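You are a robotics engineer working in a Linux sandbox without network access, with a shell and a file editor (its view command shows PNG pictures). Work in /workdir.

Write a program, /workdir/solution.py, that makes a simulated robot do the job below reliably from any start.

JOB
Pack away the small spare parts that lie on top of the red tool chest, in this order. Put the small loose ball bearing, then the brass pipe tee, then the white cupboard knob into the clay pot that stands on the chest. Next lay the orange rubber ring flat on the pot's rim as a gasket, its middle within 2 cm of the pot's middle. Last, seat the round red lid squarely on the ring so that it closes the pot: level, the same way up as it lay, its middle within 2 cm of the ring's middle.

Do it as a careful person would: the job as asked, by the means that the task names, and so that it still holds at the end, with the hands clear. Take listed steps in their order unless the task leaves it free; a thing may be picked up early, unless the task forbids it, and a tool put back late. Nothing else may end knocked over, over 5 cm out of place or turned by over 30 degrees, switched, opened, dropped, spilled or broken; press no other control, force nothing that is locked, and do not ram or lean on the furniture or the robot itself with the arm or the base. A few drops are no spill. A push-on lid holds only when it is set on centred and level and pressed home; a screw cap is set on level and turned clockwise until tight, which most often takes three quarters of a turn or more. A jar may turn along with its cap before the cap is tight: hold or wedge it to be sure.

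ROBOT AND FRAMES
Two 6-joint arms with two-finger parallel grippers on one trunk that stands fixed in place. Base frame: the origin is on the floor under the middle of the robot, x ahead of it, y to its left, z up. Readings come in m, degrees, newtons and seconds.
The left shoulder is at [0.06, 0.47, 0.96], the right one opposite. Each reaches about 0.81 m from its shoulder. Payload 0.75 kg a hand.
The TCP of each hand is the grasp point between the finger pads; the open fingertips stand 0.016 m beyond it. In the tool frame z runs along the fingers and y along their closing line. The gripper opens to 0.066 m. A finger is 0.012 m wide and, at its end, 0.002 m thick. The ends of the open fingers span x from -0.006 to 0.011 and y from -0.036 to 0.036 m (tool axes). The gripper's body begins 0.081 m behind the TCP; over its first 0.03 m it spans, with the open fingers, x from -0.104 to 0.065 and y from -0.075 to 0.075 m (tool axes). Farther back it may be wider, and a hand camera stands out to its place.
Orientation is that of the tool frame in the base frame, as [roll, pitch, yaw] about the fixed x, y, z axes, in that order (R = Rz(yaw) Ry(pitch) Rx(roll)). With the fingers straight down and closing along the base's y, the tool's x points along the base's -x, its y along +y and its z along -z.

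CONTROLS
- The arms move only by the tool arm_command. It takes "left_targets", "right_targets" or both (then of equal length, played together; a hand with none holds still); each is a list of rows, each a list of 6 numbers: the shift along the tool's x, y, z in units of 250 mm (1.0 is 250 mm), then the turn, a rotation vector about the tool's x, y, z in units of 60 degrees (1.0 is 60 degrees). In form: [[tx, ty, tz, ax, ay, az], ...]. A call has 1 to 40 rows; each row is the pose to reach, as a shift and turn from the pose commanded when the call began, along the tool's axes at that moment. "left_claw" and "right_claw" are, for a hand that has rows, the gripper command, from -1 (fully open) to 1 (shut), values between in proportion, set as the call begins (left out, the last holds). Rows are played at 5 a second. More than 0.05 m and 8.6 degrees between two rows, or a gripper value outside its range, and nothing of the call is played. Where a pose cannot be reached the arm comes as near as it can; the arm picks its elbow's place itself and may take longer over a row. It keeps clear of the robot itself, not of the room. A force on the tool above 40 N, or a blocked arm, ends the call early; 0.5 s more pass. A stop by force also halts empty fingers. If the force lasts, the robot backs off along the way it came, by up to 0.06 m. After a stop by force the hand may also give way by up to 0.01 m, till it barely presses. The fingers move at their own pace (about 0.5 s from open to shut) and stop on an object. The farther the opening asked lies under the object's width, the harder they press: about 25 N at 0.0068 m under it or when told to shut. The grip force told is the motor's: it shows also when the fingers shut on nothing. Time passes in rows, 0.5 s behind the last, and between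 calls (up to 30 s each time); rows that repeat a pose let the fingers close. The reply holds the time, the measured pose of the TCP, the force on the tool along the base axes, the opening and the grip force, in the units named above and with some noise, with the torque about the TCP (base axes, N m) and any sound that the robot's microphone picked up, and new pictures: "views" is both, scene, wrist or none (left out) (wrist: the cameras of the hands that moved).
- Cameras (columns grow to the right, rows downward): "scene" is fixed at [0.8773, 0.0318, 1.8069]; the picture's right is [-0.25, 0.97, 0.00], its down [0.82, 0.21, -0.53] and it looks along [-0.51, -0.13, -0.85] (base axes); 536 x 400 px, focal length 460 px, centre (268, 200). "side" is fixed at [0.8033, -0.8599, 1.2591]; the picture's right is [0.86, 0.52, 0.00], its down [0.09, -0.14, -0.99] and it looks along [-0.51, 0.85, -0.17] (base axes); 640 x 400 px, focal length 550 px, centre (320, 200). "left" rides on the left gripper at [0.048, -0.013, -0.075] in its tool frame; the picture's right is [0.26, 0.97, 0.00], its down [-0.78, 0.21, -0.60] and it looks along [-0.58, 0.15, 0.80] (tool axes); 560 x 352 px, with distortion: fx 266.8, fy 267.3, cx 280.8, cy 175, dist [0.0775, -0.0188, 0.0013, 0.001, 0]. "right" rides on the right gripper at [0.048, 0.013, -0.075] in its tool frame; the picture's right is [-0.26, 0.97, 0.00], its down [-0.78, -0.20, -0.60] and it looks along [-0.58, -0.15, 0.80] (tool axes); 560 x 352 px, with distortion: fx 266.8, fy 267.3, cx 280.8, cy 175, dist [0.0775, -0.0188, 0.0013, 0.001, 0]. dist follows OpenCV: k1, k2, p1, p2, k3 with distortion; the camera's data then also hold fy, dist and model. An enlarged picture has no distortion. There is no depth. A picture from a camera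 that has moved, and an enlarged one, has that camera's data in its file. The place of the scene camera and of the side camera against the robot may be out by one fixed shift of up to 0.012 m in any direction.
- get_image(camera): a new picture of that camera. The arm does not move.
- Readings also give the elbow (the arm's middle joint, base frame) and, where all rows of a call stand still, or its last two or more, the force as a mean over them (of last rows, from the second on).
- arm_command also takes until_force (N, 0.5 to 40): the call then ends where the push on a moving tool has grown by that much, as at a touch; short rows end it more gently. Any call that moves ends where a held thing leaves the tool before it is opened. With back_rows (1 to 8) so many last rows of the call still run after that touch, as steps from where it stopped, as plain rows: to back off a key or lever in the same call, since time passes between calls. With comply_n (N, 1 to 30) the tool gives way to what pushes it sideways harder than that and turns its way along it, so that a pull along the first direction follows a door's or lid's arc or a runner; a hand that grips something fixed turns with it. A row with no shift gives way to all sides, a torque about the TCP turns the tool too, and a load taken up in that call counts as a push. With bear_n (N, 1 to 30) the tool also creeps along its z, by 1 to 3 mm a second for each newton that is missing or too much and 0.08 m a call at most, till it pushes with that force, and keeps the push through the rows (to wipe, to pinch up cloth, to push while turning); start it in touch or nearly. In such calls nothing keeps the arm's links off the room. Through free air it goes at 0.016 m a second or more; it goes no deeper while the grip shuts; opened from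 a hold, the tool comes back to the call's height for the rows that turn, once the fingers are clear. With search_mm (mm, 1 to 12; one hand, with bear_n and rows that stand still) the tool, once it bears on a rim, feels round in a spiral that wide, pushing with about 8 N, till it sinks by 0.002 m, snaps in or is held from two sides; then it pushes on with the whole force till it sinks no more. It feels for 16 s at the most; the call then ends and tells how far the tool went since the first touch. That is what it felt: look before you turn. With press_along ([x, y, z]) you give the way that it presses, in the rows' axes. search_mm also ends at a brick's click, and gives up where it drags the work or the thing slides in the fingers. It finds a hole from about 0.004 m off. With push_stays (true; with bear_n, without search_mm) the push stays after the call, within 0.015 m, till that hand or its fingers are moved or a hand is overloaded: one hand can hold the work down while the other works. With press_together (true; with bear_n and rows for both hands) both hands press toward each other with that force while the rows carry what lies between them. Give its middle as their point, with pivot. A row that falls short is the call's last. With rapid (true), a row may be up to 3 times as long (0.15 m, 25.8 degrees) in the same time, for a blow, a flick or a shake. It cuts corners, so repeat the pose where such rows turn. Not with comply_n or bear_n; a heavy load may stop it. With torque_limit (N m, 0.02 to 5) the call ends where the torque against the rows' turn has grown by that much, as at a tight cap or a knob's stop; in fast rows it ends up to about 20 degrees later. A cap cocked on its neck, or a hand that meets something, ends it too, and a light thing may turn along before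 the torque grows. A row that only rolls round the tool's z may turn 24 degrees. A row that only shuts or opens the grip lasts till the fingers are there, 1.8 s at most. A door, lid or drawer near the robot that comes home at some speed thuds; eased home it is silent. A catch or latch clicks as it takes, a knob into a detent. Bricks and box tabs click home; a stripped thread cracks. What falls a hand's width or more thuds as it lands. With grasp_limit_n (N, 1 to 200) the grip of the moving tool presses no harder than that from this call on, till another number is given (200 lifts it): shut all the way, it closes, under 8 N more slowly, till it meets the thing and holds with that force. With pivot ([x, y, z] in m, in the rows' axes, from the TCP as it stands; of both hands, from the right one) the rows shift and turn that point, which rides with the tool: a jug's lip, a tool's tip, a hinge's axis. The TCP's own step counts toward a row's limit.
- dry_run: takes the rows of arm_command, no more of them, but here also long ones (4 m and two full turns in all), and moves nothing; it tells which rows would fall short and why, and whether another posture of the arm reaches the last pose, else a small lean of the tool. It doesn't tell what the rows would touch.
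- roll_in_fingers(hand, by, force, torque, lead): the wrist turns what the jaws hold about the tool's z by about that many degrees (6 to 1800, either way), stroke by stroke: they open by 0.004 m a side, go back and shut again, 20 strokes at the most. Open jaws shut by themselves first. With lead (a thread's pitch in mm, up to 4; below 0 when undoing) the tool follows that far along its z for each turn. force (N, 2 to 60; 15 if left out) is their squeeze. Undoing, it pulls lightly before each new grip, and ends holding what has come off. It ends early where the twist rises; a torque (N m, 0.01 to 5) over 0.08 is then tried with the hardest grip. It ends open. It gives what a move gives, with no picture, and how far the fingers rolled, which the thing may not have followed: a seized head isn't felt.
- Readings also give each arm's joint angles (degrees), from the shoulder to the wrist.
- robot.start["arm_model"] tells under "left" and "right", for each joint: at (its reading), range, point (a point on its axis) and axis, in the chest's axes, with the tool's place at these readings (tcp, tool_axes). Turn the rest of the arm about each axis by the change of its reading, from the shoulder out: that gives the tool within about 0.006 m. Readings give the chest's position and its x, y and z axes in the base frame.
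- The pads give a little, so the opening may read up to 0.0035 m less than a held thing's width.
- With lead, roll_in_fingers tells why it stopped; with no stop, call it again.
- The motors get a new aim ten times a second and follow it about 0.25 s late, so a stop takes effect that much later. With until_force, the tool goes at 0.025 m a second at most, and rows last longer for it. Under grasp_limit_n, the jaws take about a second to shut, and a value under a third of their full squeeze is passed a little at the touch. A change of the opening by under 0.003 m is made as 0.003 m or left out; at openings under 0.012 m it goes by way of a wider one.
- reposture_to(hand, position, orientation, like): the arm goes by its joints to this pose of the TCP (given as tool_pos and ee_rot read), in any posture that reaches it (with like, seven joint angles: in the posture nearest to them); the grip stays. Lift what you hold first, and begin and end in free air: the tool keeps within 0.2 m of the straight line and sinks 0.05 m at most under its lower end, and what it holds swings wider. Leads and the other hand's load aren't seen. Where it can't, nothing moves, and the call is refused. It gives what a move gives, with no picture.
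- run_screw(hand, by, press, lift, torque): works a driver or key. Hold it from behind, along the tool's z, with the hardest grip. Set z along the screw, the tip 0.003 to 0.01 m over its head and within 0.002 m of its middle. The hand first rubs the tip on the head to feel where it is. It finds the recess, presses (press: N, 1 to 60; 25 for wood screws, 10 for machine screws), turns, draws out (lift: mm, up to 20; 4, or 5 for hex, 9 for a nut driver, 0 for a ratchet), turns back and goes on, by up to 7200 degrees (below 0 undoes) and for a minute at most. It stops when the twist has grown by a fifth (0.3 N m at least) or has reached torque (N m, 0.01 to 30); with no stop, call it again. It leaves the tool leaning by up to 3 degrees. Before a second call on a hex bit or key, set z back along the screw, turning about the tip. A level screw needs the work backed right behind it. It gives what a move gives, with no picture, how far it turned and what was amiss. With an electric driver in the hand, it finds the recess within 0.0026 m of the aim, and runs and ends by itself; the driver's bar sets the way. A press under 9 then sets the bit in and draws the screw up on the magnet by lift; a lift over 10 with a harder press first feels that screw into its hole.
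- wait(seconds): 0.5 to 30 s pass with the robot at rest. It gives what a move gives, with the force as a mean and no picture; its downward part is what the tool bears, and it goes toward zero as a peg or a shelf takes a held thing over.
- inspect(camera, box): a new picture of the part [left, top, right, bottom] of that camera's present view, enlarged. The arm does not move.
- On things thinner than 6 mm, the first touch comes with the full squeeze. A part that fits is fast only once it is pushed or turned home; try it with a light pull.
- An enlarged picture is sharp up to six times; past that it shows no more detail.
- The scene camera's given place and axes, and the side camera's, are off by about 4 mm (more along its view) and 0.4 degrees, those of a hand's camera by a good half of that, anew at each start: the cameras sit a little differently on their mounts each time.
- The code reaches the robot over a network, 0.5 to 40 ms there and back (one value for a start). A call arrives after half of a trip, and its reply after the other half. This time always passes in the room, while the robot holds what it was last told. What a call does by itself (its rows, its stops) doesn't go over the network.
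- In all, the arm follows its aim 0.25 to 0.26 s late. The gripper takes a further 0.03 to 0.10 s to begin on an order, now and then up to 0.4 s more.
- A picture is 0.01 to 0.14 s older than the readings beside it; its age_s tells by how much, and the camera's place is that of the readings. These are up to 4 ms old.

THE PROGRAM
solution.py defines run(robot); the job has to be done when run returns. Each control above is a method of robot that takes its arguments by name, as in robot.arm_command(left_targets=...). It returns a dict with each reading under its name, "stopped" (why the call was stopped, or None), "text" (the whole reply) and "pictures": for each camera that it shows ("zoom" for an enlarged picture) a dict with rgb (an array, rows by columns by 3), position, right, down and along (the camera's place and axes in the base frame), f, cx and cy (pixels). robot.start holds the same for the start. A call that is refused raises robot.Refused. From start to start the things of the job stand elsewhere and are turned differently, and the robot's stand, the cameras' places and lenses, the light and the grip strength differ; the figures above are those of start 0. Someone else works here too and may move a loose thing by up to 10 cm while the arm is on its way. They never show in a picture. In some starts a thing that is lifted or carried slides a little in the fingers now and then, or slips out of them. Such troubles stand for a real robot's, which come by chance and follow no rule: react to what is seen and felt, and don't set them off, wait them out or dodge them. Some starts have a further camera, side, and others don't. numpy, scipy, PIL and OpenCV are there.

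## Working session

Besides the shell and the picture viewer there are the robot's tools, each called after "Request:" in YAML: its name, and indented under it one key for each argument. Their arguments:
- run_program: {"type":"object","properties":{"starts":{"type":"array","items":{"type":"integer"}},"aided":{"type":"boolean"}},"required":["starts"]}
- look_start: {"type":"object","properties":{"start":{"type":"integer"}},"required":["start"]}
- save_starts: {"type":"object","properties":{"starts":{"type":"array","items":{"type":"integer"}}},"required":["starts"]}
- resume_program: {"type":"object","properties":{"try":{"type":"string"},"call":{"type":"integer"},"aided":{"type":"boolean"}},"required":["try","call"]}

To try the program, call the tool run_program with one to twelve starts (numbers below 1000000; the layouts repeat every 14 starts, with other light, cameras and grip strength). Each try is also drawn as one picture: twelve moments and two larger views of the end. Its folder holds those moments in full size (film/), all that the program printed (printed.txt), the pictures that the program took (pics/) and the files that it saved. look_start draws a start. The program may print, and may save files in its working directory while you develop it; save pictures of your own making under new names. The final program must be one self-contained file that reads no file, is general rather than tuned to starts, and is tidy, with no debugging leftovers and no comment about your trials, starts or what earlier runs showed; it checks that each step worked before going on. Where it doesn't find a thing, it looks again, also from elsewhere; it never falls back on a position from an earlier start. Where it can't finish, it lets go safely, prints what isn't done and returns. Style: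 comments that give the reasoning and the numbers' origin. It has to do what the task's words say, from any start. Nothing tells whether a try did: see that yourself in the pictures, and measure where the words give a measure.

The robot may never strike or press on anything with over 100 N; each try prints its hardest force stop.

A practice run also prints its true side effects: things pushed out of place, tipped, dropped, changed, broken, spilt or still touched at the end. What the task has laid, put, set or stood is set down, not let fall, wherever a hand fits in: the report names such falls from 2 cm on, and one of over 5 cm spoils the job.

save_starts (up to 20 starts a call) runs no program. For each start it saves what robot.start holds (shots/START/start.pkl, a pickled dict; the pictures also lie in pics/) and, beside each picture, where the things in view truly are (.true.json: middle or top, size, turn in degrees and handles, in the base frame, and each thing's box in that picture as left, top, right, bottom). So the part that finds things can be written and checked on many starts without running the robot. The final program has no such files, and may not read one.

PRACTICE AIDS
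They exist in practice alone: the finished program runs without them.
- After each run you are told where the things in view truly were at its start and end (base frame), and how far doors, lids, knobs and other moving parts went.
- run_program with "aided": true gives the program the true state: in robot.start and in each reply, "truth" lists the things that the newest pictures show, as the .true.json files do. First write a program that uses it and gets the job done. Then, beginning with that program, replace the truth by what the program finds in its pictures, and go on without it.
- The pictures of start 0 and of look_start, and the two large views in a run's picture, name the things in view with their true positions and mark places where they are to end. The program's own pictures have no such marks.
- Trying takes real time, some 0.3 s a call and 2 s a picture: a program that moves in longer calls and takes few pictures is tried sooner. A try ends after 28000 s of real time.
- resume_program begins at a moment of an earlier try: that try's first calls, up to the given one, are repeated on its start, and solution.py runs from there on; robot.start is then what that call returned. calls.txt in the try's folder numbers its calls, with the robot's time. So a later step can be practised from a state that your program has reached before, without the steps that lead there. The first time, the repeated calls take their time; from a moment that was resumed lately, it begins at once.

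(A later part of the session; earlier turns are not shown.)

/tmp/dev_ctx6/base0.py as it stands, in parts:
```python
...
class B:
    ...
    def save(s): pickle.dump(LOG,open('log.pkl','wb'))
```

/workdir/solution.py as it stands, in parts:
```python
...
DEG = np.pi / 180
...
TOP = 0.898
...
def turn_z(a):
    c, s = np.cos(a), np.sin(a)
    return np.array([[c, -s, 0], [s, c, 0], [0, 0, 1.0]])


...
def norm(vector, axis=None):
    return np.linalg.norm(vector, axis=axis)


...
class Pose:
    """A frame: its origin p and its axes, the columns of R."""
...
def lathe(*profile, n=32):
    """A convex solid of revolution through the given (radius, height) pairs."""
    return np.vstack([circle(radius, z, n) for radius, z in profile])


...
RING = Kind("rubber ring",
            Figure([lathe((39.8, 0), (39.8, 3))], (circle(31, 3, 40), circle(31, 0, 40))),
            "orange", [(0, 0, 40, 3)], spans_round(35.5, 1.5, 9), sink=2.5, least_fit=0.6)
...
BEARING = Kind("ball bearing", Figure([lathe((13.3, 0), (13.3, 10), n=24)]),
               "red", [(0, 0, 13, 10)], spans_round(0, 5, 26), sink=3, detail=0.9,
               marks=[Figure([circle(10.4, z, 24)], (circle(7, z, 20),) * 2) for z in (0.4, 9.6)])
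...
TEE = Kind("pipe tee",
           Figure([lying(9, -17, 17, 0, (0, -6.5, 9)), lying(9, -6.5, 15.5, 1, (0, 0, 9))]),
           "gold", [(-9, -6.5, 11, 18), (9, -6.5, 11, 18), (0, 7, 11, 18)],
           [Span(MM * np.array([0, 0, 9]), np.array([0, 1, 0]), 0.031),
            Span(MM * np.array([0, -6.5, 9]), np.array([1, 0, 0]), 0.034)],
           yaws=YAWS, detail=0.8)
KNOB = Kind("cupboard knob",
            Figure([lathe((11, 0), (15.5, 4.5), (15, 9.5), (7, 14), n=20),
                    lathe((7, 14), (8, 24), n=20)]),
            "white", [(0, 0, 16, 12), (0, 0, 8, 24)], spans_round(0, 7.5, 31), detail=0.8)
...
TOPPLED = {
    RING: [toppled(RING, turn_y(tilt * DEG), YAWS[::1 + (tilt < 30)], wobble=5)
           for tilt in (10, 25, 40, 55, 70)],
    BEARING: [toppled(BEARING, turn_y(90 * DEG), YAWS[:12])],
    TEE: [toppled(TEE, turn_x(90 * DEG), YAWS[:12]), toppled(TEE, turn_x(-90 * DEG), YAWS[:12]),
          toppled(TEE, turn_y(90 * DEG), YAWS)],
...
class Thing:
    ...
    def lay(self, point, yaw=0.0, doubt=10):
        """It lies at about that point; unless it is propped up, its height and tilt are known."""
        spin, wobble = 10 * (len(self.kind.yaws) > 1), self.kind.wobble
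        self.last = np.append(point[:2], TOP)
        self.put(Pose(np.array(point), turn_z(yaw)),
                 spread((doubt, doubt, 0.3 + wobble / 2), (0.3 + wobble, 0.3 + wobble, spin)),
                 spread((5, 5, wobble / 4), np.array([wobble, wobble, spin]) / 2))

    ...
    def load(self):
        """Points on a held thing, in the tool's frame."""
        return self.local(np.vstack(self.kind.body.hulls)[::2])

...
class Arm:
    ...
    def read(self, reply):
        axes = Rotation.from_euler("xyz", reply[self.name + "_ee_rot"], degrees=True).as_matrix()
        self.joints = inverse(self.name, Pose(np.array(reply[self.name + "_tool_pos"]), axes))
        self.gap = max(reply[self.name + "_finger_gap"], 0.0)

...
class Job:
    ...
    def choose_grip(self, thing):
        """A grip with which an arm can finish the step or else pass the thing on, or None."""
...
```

```bash
cd /workdir && sed -n 1,320p dev/p5_job.py
```

```text
# ---------------------------------------------------------------- the job

ORDER = (BEARING, TEE, KNOB, RING, LID)
SLOW, BRISK = 0.04, 0.12    # m/s: near things, and in free air
# Leaning more, the fingers hardly get into the pot and the camera looks past the chest.
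MOST_LEAN = 31 * DEG
# The pot may end 50 mm from its place; gripping it and letting go can add 10 mm to a slide.
SLIDE = 0.03
ATTEMPTS = 12               # for each thing; passing it from arm to arm takes one, too


def parking(arm):
    """Beside the robot and out of the scene camera's way, with the floor behind the fingers."""
    side = np.sign(SHOULDERS[arm.name][1])
    return Pose(np.array([0.25, side * 0.62, 1.10]), hand_axes(side * 40 * DEG, -15 * DEG))


def spread_about(pivot, origin, shift, spin):
    """Covariance of a pose at origin that may shift, and turn about a pivot."""
    lever = np.eye(6)
    lever[:3, 3:] = np.cross(np.eye(3), origin - pivot).T
    return lever @ spread(shift, spin) @ lever.T


def alike(one, other, distance, angle):
    return norm(one.p - other.p) < distance and norm(turn_vector(one.R @ other.R.T)) < angle


class Job:
    def __init__(self, robot):
        self.robot, self.world = robot, World()
        self.arms = self.world.arms = [Arm(name, robot, self.world) for name in SHOULDERS]
        self.scene = FixedCamera("scene", self.world.belief)
        self.overview = View(robot.start["pictures"]["scene"], self.scene, self.arms)
        self.things = self.world.things
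        self.pot, self.ring, self.lid = (self.things[kind] for kind in (POT, RING, LID))
        self.packed = []    # the things that are in or on the pot
        self.tried = []     # the tool's poses in the grips that have failed
        self.pot_home = None    # where the pot stood before it was first slid aside
        self.attempts = dict.fromkeys(self.things.values(), 0)

    # ------------------------------------------------------------ looking

    def look(self):
        reply = self.robot.get_image(camera="scene")
        self.overview = View(reply["pictures"]["scene"], self.scene, self.arms)
        return self.overview

    def zoom(self, point, radius):
        """The scene camera's enlarged view of that radius round a point; None if out of view."""
        lens = self.world.lens(self.overview)
        half = radius * lens.focal[0] / lens.depth(point)
        pixel = lens.project(point)
        if not lens.shows(pixel, -0.5 * half):
            return None
        pixel = np.clip(pixel, half, lens.size - half)
        box = [int(v) for v in (*(pixel - half), *(pixel + half))]
        reply = self.robot.inspect(camera="scene", box=box)
        return View(reply["pictures"]["zoom"], self.scene, self.arms)

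    def zoom_on_pot(self):
        return self.zoom(self.pot.last + POT_HEIGHT * UP, 0.075)

    def peer(self, point):
        """A free hand's view down at a point on the mat; None if none gets there. The hand that
        is over the chest already is asked first."""
        for arm in sorted(self.arms, key=lambda arm: norm(point - arm.tool.p)):
            pose = plan_view(arm, point)
            if pose and not self.held_by(arm):
                return self.travel(arm, pose, FULL_GAP, look=True)
        return None

    def lost(self, things):
        return [thing for thing in things if thing.rest is None and thing not in self.packed]

    def forget(self, thing):
        """A thing's place is no longer known, nor that of what lies on it."""
        stack = [self.pot, *(top for top in (self.ring, self.lid) if top.on_pot)]
        for lost in stack[stack.index(thing):] if thing in stack else [thing]:
            lost.forget()
            if lost in self.packed:
                self.packed.remove(lost)

    def learn(self, view):
        """Track a view and forget the places that have turned out empty; gives what is seen."""
        seen, missing = self.world.track(view) if view else ({}, ())
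        for thing in missing:
            if not thing.holder:
                self.forget(thing)
        # The fingers' gap tells whether a thing is still held, but not for the lid's thin wall.
        if self.lid.holder and self.lid in missing:
            raise Slip("it is no longer seen in the fingers")
        return seen

    def find(self, view, thing):
        """Search a view for a thing: on the mat and, if its turn has come, on the pot."""
        if view is None or self.world.find(view, thing):
            return view is not None
        if (thing not in (self.ring, self.lid) or self.to_do()[0] is not thing
                or self.pot.rest is None or not self.attempts[thing]):
            return False
        seat, lens = self.seat_of(thing), self.world.lens(view)
        return lens.shows(lens.project(seat)) and self.world.try_places(
            view, thing, [(thing.kind, point, 0) for point in [seat, *(seat + circle(18, 0, 6))]])

    def search_views(self, near):
        """Ever more laborious views of the mat, those around a point first."""
        spots = self.world.mat(grid((-0.14, 0, 0.14), (-0.24, -0.08, 0.08, 0.24), 0))
        spots = sorted(spots, key=lambda spot: norm(spot - near))
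        for spot in [near] + spots[:3]:
            yield self.zoom(spot, 0.11)
        for arm in self.arms:
            self.stand_back(arm)
        yield self.look()
        for spot in [near] + spots:
            yield self.zoom(spot, 0.11)
        # What hides behind the pot shows from the robot's side.
        yield from map(self.peer, [near] + spots)

    def locate(self, needed):
        """Look for all things whose place is not known, until the needed ones are found.
        Gives those of them that no view shows."""
        def scan(view):
            self.learn(view)
            for thing in self.lost(self.things.values()):
                self.find(view, thing)
            return not self.lost(needed)

        if not scan(self.look()):
            near = [t.last for t in self.lost(needed) + [self.pot] if t.last is not None]
            any(map(scan, self.search_views(near[0] if near else self.world.mat.p)))
        return self.lost(needed)

    def expect(self, thing, views):
        """Learn from views until one shows a thing in its place; else it has to be sought."""
        if not any(thing in self.learn(view) for view in views):
            self.forget(thing)
            raise Trouble(f"the {thing.kind.name} is not seen where it was")

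    def is_in_pot(self, thing):
        """Whether a part that has left the fingers near the pot shows in it, and not beside it."""
        if (thing in (self.ring, self.lid) or thing.rest or thing.last is None or not self.pot.rest
                or norm(thing.last - self.pot.last) > 0.08):
            return False
        view = self.peer(self.pot.last)
        return (self.pot in self.learn(view) and self.world.shows_in_pot(view, thing.postures[0])
                and not self.find(self.zoom(self.pot.last, 0.11), thing))

    def offset_on_pot(self, thing):
        """How far ring or lid is off its seat, once its outline fits level at the seat's height."""
        def views():
            yield self.zoom_on_pot()
            yield self.peer(self.pot.last)
            for arm in self.arms:
                self.stand_back(arm)
            yield self.zoom_on_pot()

        self.expect(thing, views())
        return norm((thing.pose.p - self.seat_of(thing))[:2])

    # ------------------------------------------------------------ moving

    def held_by(self, arm):
        return next((t for t in self.things.values() if t.holder is arm), None)

    def too_low_by(self, arm, pose):
        """How much higher the hand has to be to travel. A load goes no higher than the things
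        around it ask, so that it has not far to fall if it slips."""
        thing = self.held_by(arm)
        if not thing or self.lost(self.things.values()):
            return CRUISE - pose(TIP)[2]
        return lift_needed(pose(np.vstack([hand_skin(arm.gap), thing.load])), self.posts(thing))

    def raised(self, arm, pose):
        return lifted(arm, pose, max(self.too_low_by(arm, pose), 0))

    def rise(self, arm, look=False):
        """Up to where the hand can travel; the first 12 mm slowly and straight."""
        if self.too_low_by(arm, arm.tool) < 0.012:
            return None
        if arm.reaches(arm.tool.shifted(0.012 * UP), spare=-0.004):
            arm.line(arm.tool.shifted(0.012 * UP), SLOW)
        return arm.line(self.raised(arm, arm.tool), BRISK, look=look)

    def cruise(self, arm, goal, gap=None, look=False):
        """Go by the joints, which never leaves the reach, at the height that each place asks."""
        self.rise(arm)
        end, laden = arm.joints_for(goal), bool(self.held_by(arm))
        rows = int(max(norm(goal.p - arm.tool.p) / 0.025,
                       np.abs(end - arm.joints).max() / (6 * DEG))) + 2
        path = []
        for part in 0.5 - 0.5 * np.cos(np.linspace(0, np.pi, rows + 1)[1:-1]):
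            pose = arm.tool_at(arm.joints + part * (end - arm.joints))
            lift = self.too_low_by(arm, pose)
            path.append(arm.joints_for(lifted(arm, pose, lift) if laden or lift > 0 else pose))
        return arm.follow(path + [end], gap, look)

    def stand_back(self, arm):
        """Park; with something in the hand, stay over the mat in case it slips."""
        goal = parking(arm)
        if self.held_by(arm):
            corner = self.world.mat(np.array([-0.13, np.sign(goal.p[1]) * 0.24, 0]))
            goal = self.raised(arm, tips_at(corner, hand_axes(heading_from(arm.name, corner), 0)))
        if norm(goal.p - arm.tool.p) > 0.03:
            self.cruise(arm, goal)

    def travel(self, arm, goal, gap=None, look=False):
        """Only one arm is over the chest at a time."""
        for other in self.arms:
            if other is not arm:
                self.stand_back(other)
        return self.cruise(arm, goal, gap, look)

    # ------------------------------------------------------------ choosing

    def seat_of(self, thing):
        """The point where the ring's or the lid's foot belongs."""
        if thing is self.lid:
            return np.append(self.ring.pose.p[:2], TOP + POT_HEIGHT + RING_HEIGHT)
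        return self.pot.pose.p + POT_HEIGHT * UP

    def lean_at_pot(self, arm):
        return lean_to_reach(arm, self.pot.pose.p + (POT_HEIGHT - 0.01) * UP)

    def posts(self, thing, at_pot=False, spared=()):
        """What a hand that handles this thing has to keep clear of."""
        spared = [thing, *spared, *([self.pot, *self.packed] if at_pot else [])]
        return posts_of(other for other in self.world.placed() if other not in spared)

    def free_spots(self, thing, arms):
        """Spots on the mat with room for a thing, those first that these arms reach best."""
        posts = self.posts(thing)
        size = MM * max(np.hypot(x, y) + radius for x, y, radius, _ in thing.kind.posts)
        costs = []
        # The spots keep 45 mm from the mat's edges.
        for spot in self.world.mat(grid(np.arange(-0.16, 0.1, 0.025),
                                        np.arange(-0.275, 0.28, 0.025), 0)):
            room = clearance(spot[None] - UP, posts) - size
            if room > 0.015:
                leans = sum(lean_to_reach(arm, spot) for arm in arms)
                costs.append((leans / (10 * DEG) + 8 * ramp(room, 0.065, 0.015), spot))
        return [spot for cost, spot in sorted(costs, key=lambda entry: entry[0]) if cost < np.inf]

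    def choose_grip(self, thing):
        """A grip with which an arm can finish the step or else pass the thing on, or None."""
        leans = {arm: self.lean_at_pot(arm) for arm in self.arms}
        nearest = min(self.arms, key=leans.get)
        pose, tops = thing.pose, (self.ring, self.lid)

        def plan(arms, goal, skew):
            costs, posts = {}, self.posts(thing, thing.on_pot, tops if skew else ())

            def onward(grip, tilt):
                tool, held = pose * grip.local, grip.local.inverse() * thing.kind.settled
                # The ring is so thin that over the pot's rim the fingers would take both.
                out = norm((tool(TIP) - self.pot.pose.p)[:2])
                if thing is self.ring and thing.on_pot and -0.005 < POT_RIM - out < 0.012:
                    return np.inf
                key = (grip.arm, *held.R[:, 2].round(2), held.p[1] > 0)
                if goal is None:
                    # Taken with the lean that the pot asks for, a part stays level all the way;
                    # one that slips out aslant lands on edge and rolls off.
                    costs[key] = (leans[grip.arm] + 1.5 * abs(tilt - leans[grip.arm])) / (6 * DEG)
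                elif key not in costs:
                    # 15 mm of reach are kept for how the thing comes to sit in the fingers.
                    costs[key] = plan_level(grip.arm, held, goal, 0.015)[0]
                # A grip that has failed here gives way to another.
                return costs[key] + 3 * sum(alike(tool, old, 0.02, 25 * DEG) for old in self.tried)

            return plan_grip(arms, thing.kind, pose, posts, onward, skew)

        def plans():
            able = [arm for arm in self.arms if arm is nearest or leans[arm] < MOST_LEAN]
            # As a last resort a small part is taken askew, even off the ring or out of the lid.
            for skew in np.array([0] if thing in tops else [0, 20, 40]) * DEG:
                yield plan(able, self.seat_of(thing) if thing in tops else None, skew)
                for spot in self.free_spots(thing, self.arms)[:30:6]:
                    yield plan(self.arms, spot, skew)

        return next(filter(None, plans()), None)

    def choose_slide(self, thing):
        """A grip on the pot's rim, and a shift of the pot that lets a hand get at a thing."""
        pot, rest, posts = self.pot, self.pot.rest, self.posts(self.pot)
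        start, away = pot.pose.p, pot.pose.p - thing.pose.p
        self.pot_home = start if self.pot_home is None else self.pot_home
        for angle in np.array([0, 30, -30, 60, -60, 90, -90]) * DEG:
            shift = self.pot_home + SLIDE * turn_z(angle) @ away / norm(away) - start
            pot.rest = rest.shifted(shift)
            # The new place has to differ, be free and stay within easy reach.
            helps = (SLIDE / 3 < norm(shift) < 3 * SLIDE
                     and clearance(pot.pose.p[None] - UP, posts) > POT_RIM
                     and min(map(self.lean_at_pot, self.arms)) < MOST_LEAN + 5 * DEG
                     and self.choose_grip(thing))
            pot.rest = rest

            def onward(grip, tilt):
                # Drawn across its wall, the pot can't swivel between the pads.
                tool = pot.pose * grip.local
                return (crowding(grip.arm, tool.shifted(shift), grip.opening, posts)
                        + 6 * (1 - abs(tool.R[:, 1] @ shift) / norm(shift)))

            grip = helps and plan_grip(self.arms, POT, pot.pose, posts, onward)
            if grip:
                return grip, shift
        return None

    # ------------------------------------------------------------ steps

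    def prepare(self):
        """Park, learn how the hands' cameras sit, and find the mat and the things on it."""
        for arm in self.arms:
            for tilt in (0, -12, 12):
                pose = parking(arm)
                pose = Pose(pose.p, pose.R @ turn_y(tilt * DEG))
                if self.world.fit_fingers(self.cruise(arm, pose, FULL_GAP, look=True)):
                    break
        if not (self.world.mat or any(self.world.find_mat(self.look()) for _ in range(3))):
```

```bash
cd /workdir && sed -n 321,610p dev/p5_job.py
```

```text
            raise GiveUp("the chest's top is not in view")
        self.locate(list(self.things.values()))

    def close_on(self, thing, grip):
        """Go down to a thing, watching it on the way, and shut the fingers on it."""
        arm, planned, posture = grip.arm, thing.pose, thing.kind
        # A part may lean in a way that no posture fits. After two failures in one place it is
        # taken where it seems to be; a miss at least lays it flat.
        blind = (thing not in (self.pot, self.ring, self.lid)
                 and sum(norm(old(TIP) - planned.p) < 0.04 for old in self.tried) >= 2)
        grip.rough |= blind
        self.tried.append(planned * grip.local)

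        def goal(back=0.0):
            return drawn_back(arm, thing.pose * grip.local, back)

        def check(view):
            """Someone may have moved it meanwhile; then this view is the first to search."""
            if blind:
                self.world.track(view)
                return
            if thing not in self.learn(view):
                self.forget(thing)
                if not (self.find(view, thing) or self.find(self.zoom(thing.last, 0.11), thing)):
                    raise Trouble("it is not seen where it was")
            if thing.kind is not posture or not alike(thing.pose, planned, 0.02, 15 * DEG):
                raise Trouble("it lies otherwise than the grip was planned for")

        check(self.travel(arm, hover(arm, goal()), FULL_GAP, look=True))
        if arm.tool(TIP)[2] > goal(0.06)(TIP)[2]:
            check(arm.line(goal(0.05), BRISK, look=True))
        check(arm.line(goal(0.028), SLOW, gap=grip.opening, look=True))
        arm.arrive(goal(0.012), SLOW)
        if thing.kind is RING and not thing.on_pot:
            # Its wall is 3 mm high, so the tips have to be right down on the mat.
            arm.bear_down(goal(), SLOW)
        else:
            arm.sink_to(goal(), SLOW)
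        if arm.tool(TIP)[2] - goal()(TIP)[2] > 0.005:
            self.forget(thing)
            raise Trouble("the fingers do not get down beside it")
        arm.set_gap(0)
        # The pads give, so the gap reads up to 3.5 mm less than the width. No part is thinner
        # than 10 mm or longer than 40 mm.
        least, most = (0.006, 0.04) if grip.rough else (grip.width - 0.005, grip.width + 0.003)
        if not least < arm.gap < most:
            arm.set_gap(grip.opening)
            self.forget(thing)
            raise Trouble("the fingers missed it")

    def make_room(self, thing):
        """Look closely at a thing that no hand gets at; from afar its posture may have been
        mistaken. If the bare pot is what is in the way, slide that aside."""
        self.forget(thing)
        if not self.find(self.peer(thing.last), thing) or self.choose_grip(thing):
            return
        slide = None if self.ring.on_pot else self.choose_slide(thing)
        if slide is None:
            return
        grip, shift = slide
        arm = grip.arm
        self.close_on(self.pot, grip)
        try:
            arm.line(arm.tool.shifted(shift), SLOW, touching=True)
        finally:
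            arm.set_gap(grip.opening)
        self.pot.lay(self.pot.pose.p + shift)
        self.expect(self.pot, [self.rise(arm, look=True)])

    def pick(self, thing):
        grip = self.choose_grip(thing)
        if grip is None:
            self.make_room(thing)
            raise Trouble("no arm could get at it")
        self.close_on(thing, grip)
        arm = grip.arm
        # Closing has drawn the thing onto the hand's middle plane, and may have turned it.
        held = arm.tool.inverse() * thing.pose
        held.p[1] = grip.local.inverse().p[1]
        if thing.kind.wobble:
            held, thing.kind = held * thing.kind.settled, thing.postures[0]
        thing.put(held, spread_about(TIP, held.p, (1.5, 0.7, 1.5), 20 if grip.rough else 4),
                  spread_about(TIP, held.p, (2, 0.3, 2), 4), arm)
        thing.width = arm.gap + 0.001 if grip.rough else grip.width
        self.learn(self.rise(arm, look=True))
        self.check_hold(thing)
        self.tried.pop()

    def check_hold(self, thing):
        if thing is not self.lid and thing.holder.gap < 0.3 * thing.width:
            raise Slip("the fingers have shut on nothing")

    def carry(self, thing, plan, check):
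        """Take a held thing to above the tool's pose that plan() gives, and plan anew if it has
        slid in the fingers meanwhile. Gives that pose; None if there is none within reach."""
        arm = thing.holder
        for _ in range(3):
            held, tool = thing.local, plan()
            if tool is None:
                break
            check(self.travel(arm, self.raised(arm, tool), look=True))
            if alike(held, thing.local, 0.003, 5 * DEG):
                break
        return tool

    def put_in_pot(self, thing):
        """Lower a part as far as the fingers fit, and let go. False if the arm can't reach."""
        arm, pot, planned = thing.holder, self.pot, self.pot.pose.p
        gap = max(thing.width, arm.gap) + 0.004
        # The parts already in the pot could lie on top of each other.
        lowest = TOP + POT_FLOOR + MM * sum(part.postures[0].posts[-1][3] for part in self.packed)
        posts = self.posts(thing, at_pot=True)

        def goal(height):
            return lifted(arm, tool.shifted(pot.pose.p - planned), height)

        def check(view):
            self.check_hold(thing)
            self.expect(pot, (look() for look in (lambda: view, self.zoom_on_pot)))

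        tool = self.carry(thing, lambda: plan_drop(arm, thing.load, gap, planned, lowest, posts),
                          check)
        if tool is None:
            return False
        # This much higher the load is 8 mm clear of the rim.
        outside = TOP + POT_HEIGHT + 0.008 - tool(thing.load)[:, 2].min()
        for height in (outside, outside / 2):
            check(arm.line(goal(height), SLOW, look=True))
        arm.line(goal(0), SLOW, touching=True)
        self.check_hold(thing)
        arm.set_gap(gap)
        thing.forget()
        arm.line(goal(outside / 2), SLOW)
        # It may have slid under another part. Let go below the rim, it is inside all the same,
        # unless a search of the mat finds it.
        if self.is_in_pot(thing) or self.locate([thing]):
            self.packed.append(thing)
        return True

    def lay_down(self, thing, seat, bases=()):
        """Set the held thing down level with its foot at seat(), on the mat or on the bases.
        False if the arm can't reach."""
        arm, opening = thing.holder, thing.width + 0.009
        posts = self.posts(thing, at_pot=bool(bases))

        def plan():
            return plan_level(arm, thing.local, seat(), 0.002,
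                              lambda tool: crowding(arm, tool, opening, posts))[1]

        def goal(height):
            return Pose(seat() + height * UP - tool.R @ thing.local.p, tool.R)

        def check(view):
            self.learn(view)
            if bases:
                self.learn(self.zoom_on_pot())
            self.check_hold(thing)
            if self.lost(bases):
                raise Trouble("its seat is not where it was")

        tool = self.carry(thing, plan, check)
        if tool is None:
            return False
        check(arm.line(goal(0.012), SLOW, look=True))
        for tries_left in (2, 1, 0):
            arm.arrive(goal(0.007), SLOW)
            # Aiming 3 mm low makes a sure touch of no more than 1.5 N.
            check(arm.line(goal(-0.003), SLOW, look=True, touching=True))
            off = thing.pose.p - seat()
            if not (bases and tries_left) or (norm(off[:2]) < 0.002 and off[2] < 0.004):
                break
            arm.line(arm.tool.shifted(0.008 * UP), SLOW)
        pose = thing.pose
        arm.set_gap(opening)
        thing.lay(np.append(pose.p[:2], seat()[2]), np.arctan2(pose.R[1, 0], pose.R[0, 0]), 2)
        self.rise(arm)
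        self.learn(arm.set_gap(FULL_GAP, look=True))
        return True

    def set_aside(self, thing):
        """Put the held thing on the mat; if possible, where the arm nearest the pot can take it."""
        taker = min(self.arms, key=self.lean_at_pot) if self.pot.rest else thing.holder
        spots = self.free_spots(thing, {taker, thing.holder})[:80:2]
        handy = (spot for spot in spots
                 if plan_grip([taker], thing.kind, Pose(spot, thing.pose.R), self.posts(thing)))
        if not any(self.lay_down(thing, lambda: spot) for spot in chain(handy, spots)):
            raise Trouble("there is no spot to put it down")

    def let_go(self, thing):
        """The last resort: lower the held thing where it is until it rests, and open."""
        arm = thing.holder
        height = arm.tool(thing.load)[:, 2].min() - TOP
        for _ in range(int(height / 0.005) + 1):
            goal = arm.tool.shifted(-0.005 * UP)
            arm.line(goal, SLOW, touching=True)
            if (arm.tool.p - goal.p)[2] > 0.004:
                break
        arm.set_gap(thing.width + 0.009)
        thing.forget()

    def is_seated(self, thing):
        """The task allows 20 mm. Beyond 5 mm the lid leaves a gap, which is worth a few more
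        attempts; the ring can't be taken up from the rim unless it overhangs by 12 mm."""
        strict = thing is self.lid and self.attempts[thing] < 6
        return self.offset_on_pot(thing) < (0.005 if strict else 0.014)

    def advance(self, thing):
        """One attempt at getting a thing to its place."""
        for other in map(self.held_by, self.arms):
            if other not in (None, thing):
                self.set_aside(other)
        if self.is_in_pot(thing):
            self.packed.append(thing)
            return
        unseen = self.locate([thing, self.pot])
        if unseen and self.locate(unseen):
            raise GiveUp(f"no view shows the {unseen[0].kind.name}")
        if thing is not self.to_do()[0]:
            return
        if thing.on_pot and self.is_seated(thing):
            self.packed.append(thing)
            return
        if not thing.holder:
            # A lid that has slipped may have struck the ring on its way.
            if thing is self.lid and not thing.on_pot and not self.is_seated(self.ring):
                self.packed.remove(self.ring)
                return
            self.pick(thing)
        leans = [self.lean_at_pot(arm) for arm in self.arms]
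        if self.lean_at_pot(thing.holder) <= max(MOST_LEAN, min(leans)):
            if thing in (self.ring, self.lid):
                bases = [self.pot, self.ring] if thing is self.lid else [self.pot]
                if self.lay_down(thing, lambda: self.seat_of(thing), bases):
                    return
            elif self.put_in_pot(thing):
                return
        self.set_aside(thing)

    def to_do(self):
        return [self.things[kind] for kind in ORDER if self.things[kind] not in self.packed]

    def attempt(self, label, step, *arguments):
        """Run a step; if it fails, say why and get the hands clear."""
        try:
            step(*arguments)
            return True
        except (Trouble, self.robot.Refused) as trouble:
            print(f"{label}: {trouble}")
            if isinstance(trouble, Slip):
                for thing in filter(None, map(self.held_by, self.arms)):
                    thing.forget()
        if step != self.rise:
            for arm in self.arms:
                self.attempt("lifting clear", self.rise, arm)
        return False

    def work(self):
        if not any(self.attempt("preparing", self.prepare) for _ in range(3)):
            raise GiveUp("the arms do not get to their starting places")
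        while self.to_do():
            thing = self.to_do()[0]
            self.attempts[thing] += 1
            if self.attempts[thing] > ATTEMPTS:
                raise GiveUp(f"the {thing.kind.name} could not be put in its place")
            self.attempt(thing.kind.name, self.advance, thing)

    def finish(self):
        """Set down what is still held, and take both hands away from the chest."""
        for arm in self.arms:
            for step in (self.set_aside, self.set_aside, self.let_go):
                if self.held_by(arm):
                    self.attempt("putting down", step, self.held_by(arm))
            any(self.attempt("parking", self.stand_back, arm) for _ in range(3))


def run(robot):
    job = Job(robot)
    try:
        job.work()
    except GiveUp as reason:
        print(f"Stopping: {reason}.")
    finally:
        job.finish()
    if job.to_do():
        print("Not in place:", ", ".join(thing.kind.name for thing in job.to_do()))
    else:
        print("The three parts are in the pot, and ring and lid close it.")
```

```bash
cd /workdir && cat dev/mont.py; cat dev/replay.py; cat dev/truth.py | head -40; python3 - <<'E'
from PIL import Image, ImageDraw
fs=['099_left','106_left','108_left','114_left','128_left','131_left','135_right','136_zoom','139_right']
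W,H=480,320
sh=Image.new('RGB',(W*3,H*3))
for i,f in enumerate(fs):
    im=Image.open(f'runs/021_start223/pics/{f}.png').convert('RGB'); im.thumbnail((W,H)); ImageDraw.Draw(im).text((4,4),f,fill=(255,255,0)); sh.paste(im,((i%3)*W,(i//3)*H))
sh.save('/tmp/m.png')
E
```

```text
import sys,glob,cv2,numpy as np
def mont(ims,cols,out,scale=1.0,labels=None):
    h=max(i.shape[0] for i in ims);w=max(i.shape[1] for i in ims)
    g=[]
    for k,i in enumerate(ims):
        c=np.zeros((h,w,3),np.uint8);c[:i.shape[0],:i.shape[1]]=i
        if scale!=1: c=cv2.resize(c,None,fx=scale,fy=scale,interpolation=cv2.INTER_AREA)
        if labels: cv2.putText(c,str(labels[k]),(3,14),0,0.5,(0,255,255),1)
        g.append(c)
    while len(g)%cols: g.append(g[0]*0)
    cv2.imwrite(out,np.vstack([np.hstack(g[k:k+cols]) for k in range(0,len(g),cols)]))
if __name__=='__main__':
    fs=sys.argv[4:]
    mont([cv2.imread(f) for f in fs],int(sys.argv[2]),sys.argv[1],float(sys.argv[3]),[f.split('/')[-1][:-4] for f in fs])
"""replay.py RUN [first last] [-q] [-cur]: replays a try offline; overlays of the calls first..last go to /tmp/a.png"""
import os; os.environ["OMP_NUM_THREADS"]=os.environ["OPENBLAS_NUM_THREADS"]="1"
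import sys,pickle,glob,traceback
sys.path.insert(0,'dev')
from mont import mont
args=[a for a in sys.argv[1:] if not a.startswith('-')]; flags=[a for a in sys.argv[1:] if a.startswith('-')]
D=glob.glob(f'runs/{args[0]}')[0]; lo,hi=(int(args[1]),int(args[2])) if len(args)>2 else (0,9999)
src=open('solution.py' if '-cur' in flags else D+'/solution.py').read().split('# ---- development only')[0]
exec(compile(src,'sol','exec'))
NAMES={'clay pot':POT,'bearing block':BLOCK,'rubber jar ring':RING,'spare jar lid':LID,'cupboard knob':KNOB,'pipe tee':TEE,'ball bearing':BEARING}
SHORT={POT:'pot',BLOCK:'blk',RING:'ring',LID:'lid',KNOB:'knob',TEE:'tee',BEARING:'brg'}
L=pickle.load(open(D+'/log.pkl','rb'))
def dec(r):
    r=dict(r); r['pictures']={n:dict(p,rgb=cv2.imdecode(p['rgb'],1)) for n,p in r['pictures'].items()}; return r
class End(BaseException): pass
class RB:
    class Refused(Exception): pass
    def __init__(s): s.start=dec(L[0][2]); s.i=0; s.r=s.start
    def __getattr__(s,name):
        def call(**k):
            s.i+=1
            if s.i>=len(L) or s.i>hi: raise End
            n,k0,r=L[s.i]
            if n!=name: print('DIVERGED',s.i,n,name); raise End
            if isinstance(r,str): raise s.Refused(r)
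            s.r=dec(r); return s.r
        return call
rb=RB(); ims=[]; labs=[]
def say(*a):
    if lo<=rb.i<=hi and '-q' not in flags: print(*a)
def overlay(w,v):
    im=v.picture['rgb'][...,::-1].copy(); x=w.belief.mean; lens=w.lens(v); hid=w.robot_mask(v,lens,x)
    if '-raw' in flags: return im
    cv2.drawContours(im,cv2.findContours(hid,0,1)[0],-1,(255,0,0),1)
    for m in w.matches(v,x,w.placed()+w.edges,hid,3):
        for u,d,f,s in zip(m.pixels,m.offsets,m.found,m.sigma): cv2.circle(im,tuple(np.int32(u*16)),10,(0,255,0) if f and abs(d)<.8*s else (255,0,255),-1,cv2.LINE_AA,4)
    return im
f1=lambda v:'('+' '.join(f'{x:.1f}' for x in v)+')'
def rel(w):
    T={NAMES[t['name']]:t for t in rb.r.get('truth',[]) if t['name'] in NAMES}; out=[]
    for k,t in w.things.items():
        if t.rest is not None and (t.holder or t.pose.p[2]>TOP+.03):
            out.append(f"{SHORT[k]}@{f1((t.pose.p-w.things[POT].pose.p)*1e3) if w.things[POT].rest is not None else ''}t{np.degrees(np.arccos(min(1,t.pose.R[2,2]))):.0f}")
            if k in T and POT in T: out[-1]+=' true'+f1((np.array(T[k]['centre'])-[*T[POT]['centre'][:2],TOP])*1e3)+f"t{T[k]['tilt']}"
    return ' '.join(out)
_track=World.track
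CASES=[]
def track(w,v,*a,**k):
    if '-dump' in flags:
        import copy
        arms=[(x,x.robot) for x in w.arms]
        for x,_ in arms: x.robot=None
        v._reliefs={}; v._colours={}; rgb=v.rgb; v.rgb=None
        CASES.append((D,rb.i,copy.deepcopy((w,v),{id(k):k for k in SHORT}),rb.r.get('truth'))); v.rgb=rgb
        for x,r in arms: x.robot=r
    res=_track(w,v,*a,**k); seen,missing=res
    if lo<=rb.i<=hi:
        x=w.belief.mean; ms=w.matches(v,x,w.placed(),w.robot_mask(v,w.lens(v),x),3)
        say(f'  {rb.i} view',v.source.name,' '.join(f"{SHORT.get(m.thing.kind,'?')}{'+' if m.thing in seen else '-' if m.thing in missing else '?'}{m.quality:.2f}" for m in ms),rel(w))
        if labs and labs[-1]==rb.i: ims.pop(); labs.pop()
        ims.append(overlay(w,v)); labs.append(rb.i)
    return res
World.track=track
_send=Arm.send
def send(a,aims,gap=None,look=False,*aa,**k):
    v=_send(a,aims,gap,look,*aa,**k); t=a.tool; tip=t(TIP)
    near=min(a.world.placed(),key=lambda h:norm(h.pose.p[:2]-tip[:2])+9*(h.holder is not None),default=None)
    say(rb.i,a.name,len(aims),'rows tip',f1((tip-[0,0,TOP])*1e3),f"tilt {np.degrees(np.arccos(-t.R[2,2])):.0f} gap {a.gap*1e3:.1f}",'F',rb.r[a.name+'_wrist_force'],f"{SHORT.get(near.kind)}{f1((tip-near.pose.p)[:2]*1e3)}" if near else '',(a.stopped or '')[:70])
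    return v
Arm.send=send
_follow0=Arm.follow
def follow(a,path,*aa,**k):
    v=_follow0(a,path,*aa,**k); say('     miss',f1((a.tool(TIP)-a.tool_at(path[-1])(TIP))*1e3)); return v
if '_DROPS' not in globals(): Arm.follow=follow
exec("\n".join(l for l in open(D+"/solution.py") if l.startswith("ORDER=")))
try: run(rb)
except End: pass
except Exception: traceback.print_exc(limit=-3)
if ims:
    sc=1.0 if len(ims)<=9 else .7
    mont(ims[:20],3 if len(ims)<=9 else 4,'/tmp/a.png',sc,labs)
"""truth.py RUN name [first last]: how a thing's true pose changed"""
import pickle,glob,sys
L=pickle.load(open(glob.glob(f'runs/{sys.argv[1]}')[0]+'/log.pkl','rb')); lo,hi=map(int,sys.argv[3:5]) if len(sys.argv)>3 else (0,9999); last=None; out=[]
for i,(n,k,r) in enumerate(L):
    if isinstance(r,dict) and lo<=i<=hi:
        for t in r.get('truth',[]):
            if sys.argv[2] in t['name']:
                s=f"({t['centre'][0]*1e3:.0f} {t['centre'][1]*1e3:.0f} {t['centre'][2]*1e3-898:.0f}) y{t['yaw']:.0f} t{t['tilt']}"
                if s!=last: out.append(f'{i}:{s}')
                last=s
print(' | '.join(out))
```

View /tmp/m.png

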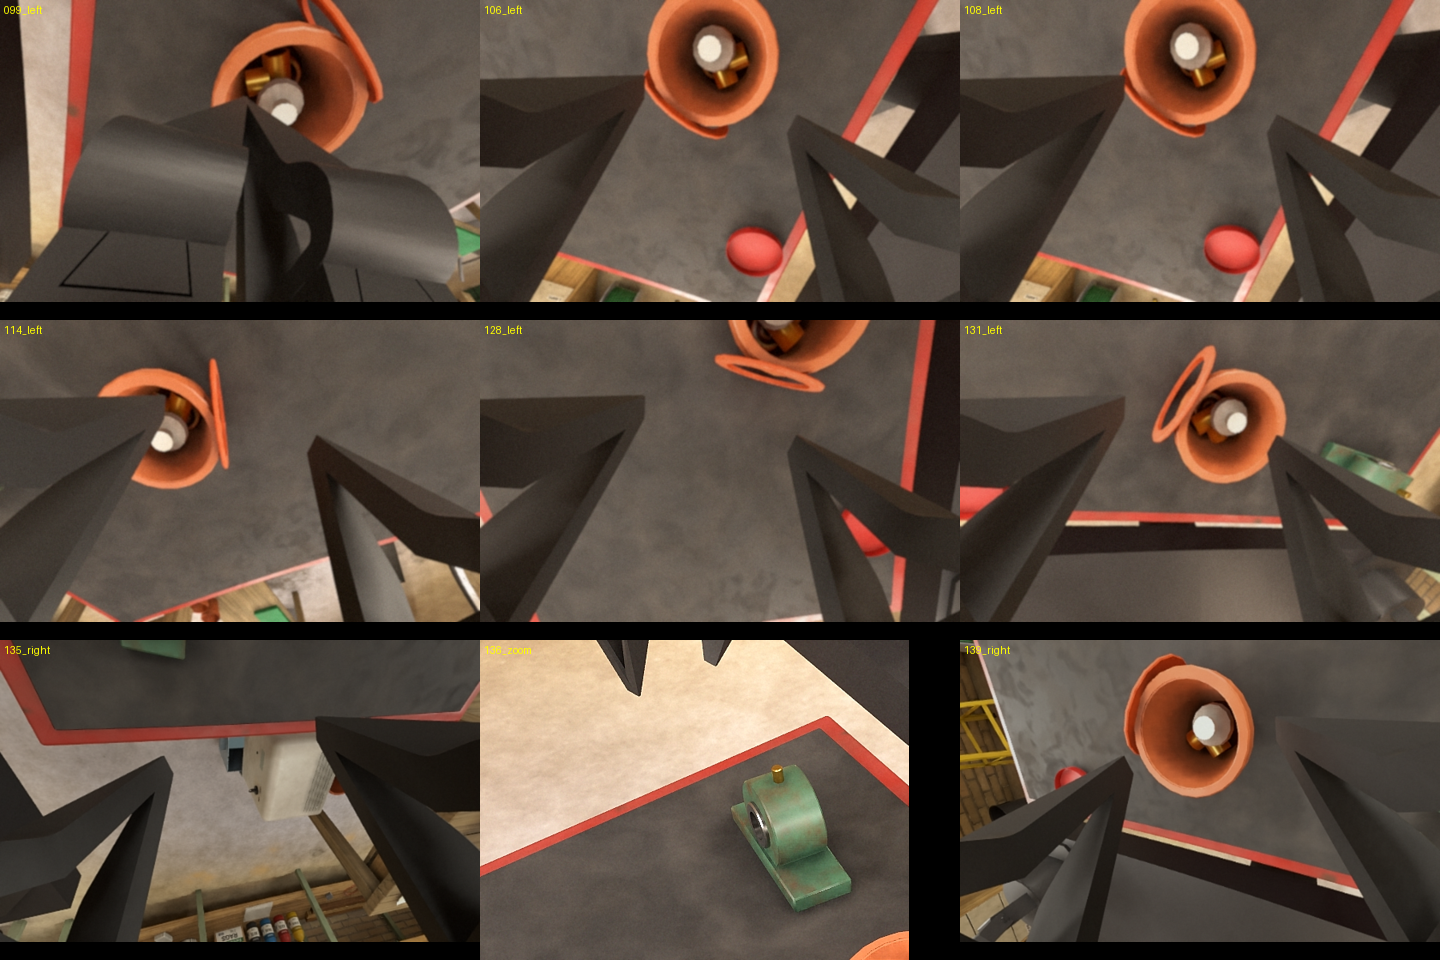

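```bash
cd /workdir && cp -r dev /tmp/dev_ctx7 && cp solution.py /tmp/solution_v020.py && cat > dev/ringrest.py <<'E'
import pickle,glob,sys,numpy as np
for f in sorted(glob.glob(f'runs/{sys.argv[1]}/log.pkl')):
    try: L=pickle.load(open(f,'rb'))
    except Exception as e: continue
    last=None; out=[]; pot=None
    for i,(n,k,r) in enumerate(L):
        if not isinstance(r,dict): continue
        T={t['name']:t for t in r.get('truth',[])}
        pot=T.get('clay pot',pot)
        t=T.get('rubber jar ring')
        if t and pot:
            c=np.array(t['centre']); key=(*np.round(c*500),round(t['tilt']/3))
            if key==last and 6<t['tilt']<174:
                d=(c-pot['centre'])[:2]; s=f"r{np.hypot(*d)*1e3:.0f} dir{np.degrees(np.arctan2(d[1],d[0])):.0f} z{c[2]*1e3-898:.0f} t{t['tilt']:.0f}"
                if not out or out[-1][1]!=s: out.append((i,s))
            last=key
    if out: print(f.split('/')[1], ' | '.join(f'{i}:{s}' for i,s in out[:5]), '=>', open(f[:-7]+'printed.txt').read().strip().split('\n')[-2][:40])
E
time python3 dev/ringrest.py '0[01]*' 2>&1 | cut -c1-230 | tail -60
```

```text
Traceback (most recent call last):
  File "/workdir/dev/ringrest.py", line 6, in <module>
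    for i,(n,k,r) in enumerate(L):
          ^^^^^^^
ValueError: not enough values to unpack (expected 3, got 2)
real	0m0.262s
user	0m0.215s
sys	0m0.070s
```

```bash
cd /workdir && cat dev/slides.py | head -40; ls shots | head -30 | tr '\n' ' '
```

```text
"""slides.py RUNS: how far held things moved against the hand, and jumps of things that were not held"""
import pickle,glob,sys,numpy as np
from scipy.spatial.transform import Rotation as R
N=['ball bearing','pipe tee','cupboard knob','rubber jar ring','spare jar lid','clay pot','bearing block']
for p in sys.argv[1:]:
  for f in sorted(glob.glob(f'runs/{p}/log.pkl')):
    L=pickle.load(open(f,'rb')); last={}; pos={}; out=[]
    for i,(n,k,r) in enumerate(L):
        if isinstance(r,str) or not r['pictures'] or 'left_ee_rot' not in r: continue
        for t in r.get('truth',[]):
            if t['name'] not in N: continue
            c=np.array(t['centre']); held=None
            for s in('left','right'):
                rel=R.from_euler('xyz',r[s+'_ee_rot'],degrees=True).inv().apply(c-r[s+'_tool_pos'])
                if np.linalg.norm(rel)<.055 and r[s+'_gripper_force']>8: held=rel
            nm=t['name'].split()[-1]
            if held is not None and last.get(nm) is not None and c[2]>.92:
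                d=(held-last[nm][0])*1e3; dt=t['tilt']-last[nm][1]
                if np.linalg.norm(d)>3.5 or abs(dt)>12: out.append(f"{i}:{nm} slid {np.round(d).astype(int).tolist()} tilt {last[nm][1]}->{t['tilt']}")
            if held is None and last.get(nm) is None and nm in pos and c[2]<.95 and np.linalg.norm(c-pos[nm])>.012 and not any(L[j][1].get(s+'_claw')==1 for j in range(pos[nm+'i'],i) for s in('left','right')): out.append(f"{i}:{nm} MOVED {np.linalg.norm(c-pos[nm])*1e3:.0f}")
            last[nm]=None if held is None else (held,t['tilt']); pos[nm]=c; pos[nm+'i']=i
    print(f[5:-8],'; '.join(out))
0 1 10 11 12 13 14 15 16 17 18 19 2 3 4 5 6 7 8 9 
```

```bash
cd /workdir && sed -i 's/for i,(n,k,r) in enumerate(L):/for i,(*_,r) in enumerate(L):/' dev/ringrest.py && python3 dev/ringrest.py '0[01]*' 2>&1 | cut -c1-200 | tail -60
```

```text
011_start40 116:r152 dir11 z8 t9 => Not in place: red lid
011_start42 139:r49 dir47 z39 t79 => Not in place: rubber ring, red lid
013_start57 20:r161 dir130 z8 t9 => The three parts are in the pot, and ring
013_start58 17:r198 dir105 z8 t10 | 29:r5 dir101 z100 t14 | 31:r7 dir146 z87 t14 | 34:r5 dir143 z83 t13 | 39:r5 dir158 z82 t13 => The three parts are in the pot, and ring
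013_start61 26:r154 dir111 z8 t9 => The three parts are in the pot, and ring
013_start63 17:r48 dir80 z41 t81 => The three parts are in the pot, and ring
```

```bash
cd /workdir && cat > dev/ringmap.py <<'E'
"""which leaning rings can be taken?"""
import os; os.environ["OMP_NUM_THREADS"]=os.environ["OPENBLAS_NUM_THREADS"]="1"
import sys,pickle,time
exec(compile(open('solution.py').read().split('# ---- development only')[0],'sol','exec'))
class RB:
    start=pickle.load(open('shots/0/start.pkl','rb'))
job=Job(RB())
def setup(pot,tau,phi):
    job.world.mat=Pose(np.array([0.5,pot[1],TOP]),np.eye(3))
    job.pot.lay(np.array([*pot,TOP]))
    kind=min(TOPPLED[RING],key=lambda k:abs(np.degrees(np.arccos(k.settled.R[2,2]))-tau))
    job.ring.kind=kind
    pts=np.vstack([lathe((r,0),(r,3),n=72) for r in(31,35,39.8)])
    pts=kind.settled(pts)
    for r in np.arange(.1,.02,-.0005):
        P=pts+[r,0,0]; z=P[:,2]*1e3
        wall=np.where(z>72,0,np.where(z>59.4,41.5,26.7+z*11.2/60))
        if (norm(P[:,:2],1)*1e3<wall).any(): break
    job.ring.lay(np.array([*pot,TOP])+r*turn_z(phi*DEG)[:,0],phi*DEG)
    job.packed=[job.things[k] for k in(BEARING,TEE,KNOB)]
    return r
if __name__=='__main__':
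  for pot in [(0.427,0.072),(0.52,-0.052),(0.394,0.135),(0.535,0.045)]:
    for tau in map(int,sys.argv[1:]):
        row=''; t=time.time()
        for phi in range(0,360,30):
            r=setup(pot,tau,phi)
            g=eval(os.environ.get('Q','job.choose_grip(job.ring)'))
            row+=(g.arm.name[0] if g else '.')+' '
        print(pot,tau,f'r{r*1e3:.0f}',row,f'{(time.time()-t)/12:.1f}s',flush=True)
E
timeout 550 python3 dev/ringmap.py 25 40 55 70
```

```text
(0.427, 0.072) 25 r69 l l l l l l l l l l r .  0.2s
(0.427, 0.072) 40 r67 l l l l l l l l l r r .  0.2s
(0.427, 0.072) 55 r65 l l l l l l l l l r r .  0.1s
(0.427, 0.072) 70 r54 . l l l l l l l r r r .  0.1s
(0.52, -0.052) 25 r69 . . . l l r r r r r r .  0.2s
(0.52, -0.052) 40 r67 . . . l l r r r r r r .  0.2s
(0.52, -0.052) 55 r65 . . . l l r r r r r r .  0.1s
(0.52, -0.052) 70 r54 . . . l l r r r r r r .  0.1s
(0.394, 0.135) 25 r69 l l l l l l l l l l l l  0.2s
(0.394, 0.135) 40 r67 l l l l l l l l l l l l  0.1s
(0.394, 0.135) 55 r65 l l l l l l l l l l l l  0.1s
(0.394, 0.135) 70 r54 l l l l l l l l l l l l  0.1s
(0.535, 0.045) 25 r69 . . l l l l l r r r . .  0.2s
(0.535, 0.045) 40 r67 . . l l l l l r r r . .  0.1s
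(0.535, 0.045) 55 r65 . . . l l l l l r r . .  0.1s
(0.535, 0.045) 70 r54 . . . l l l l l r r . .  0.1s
```

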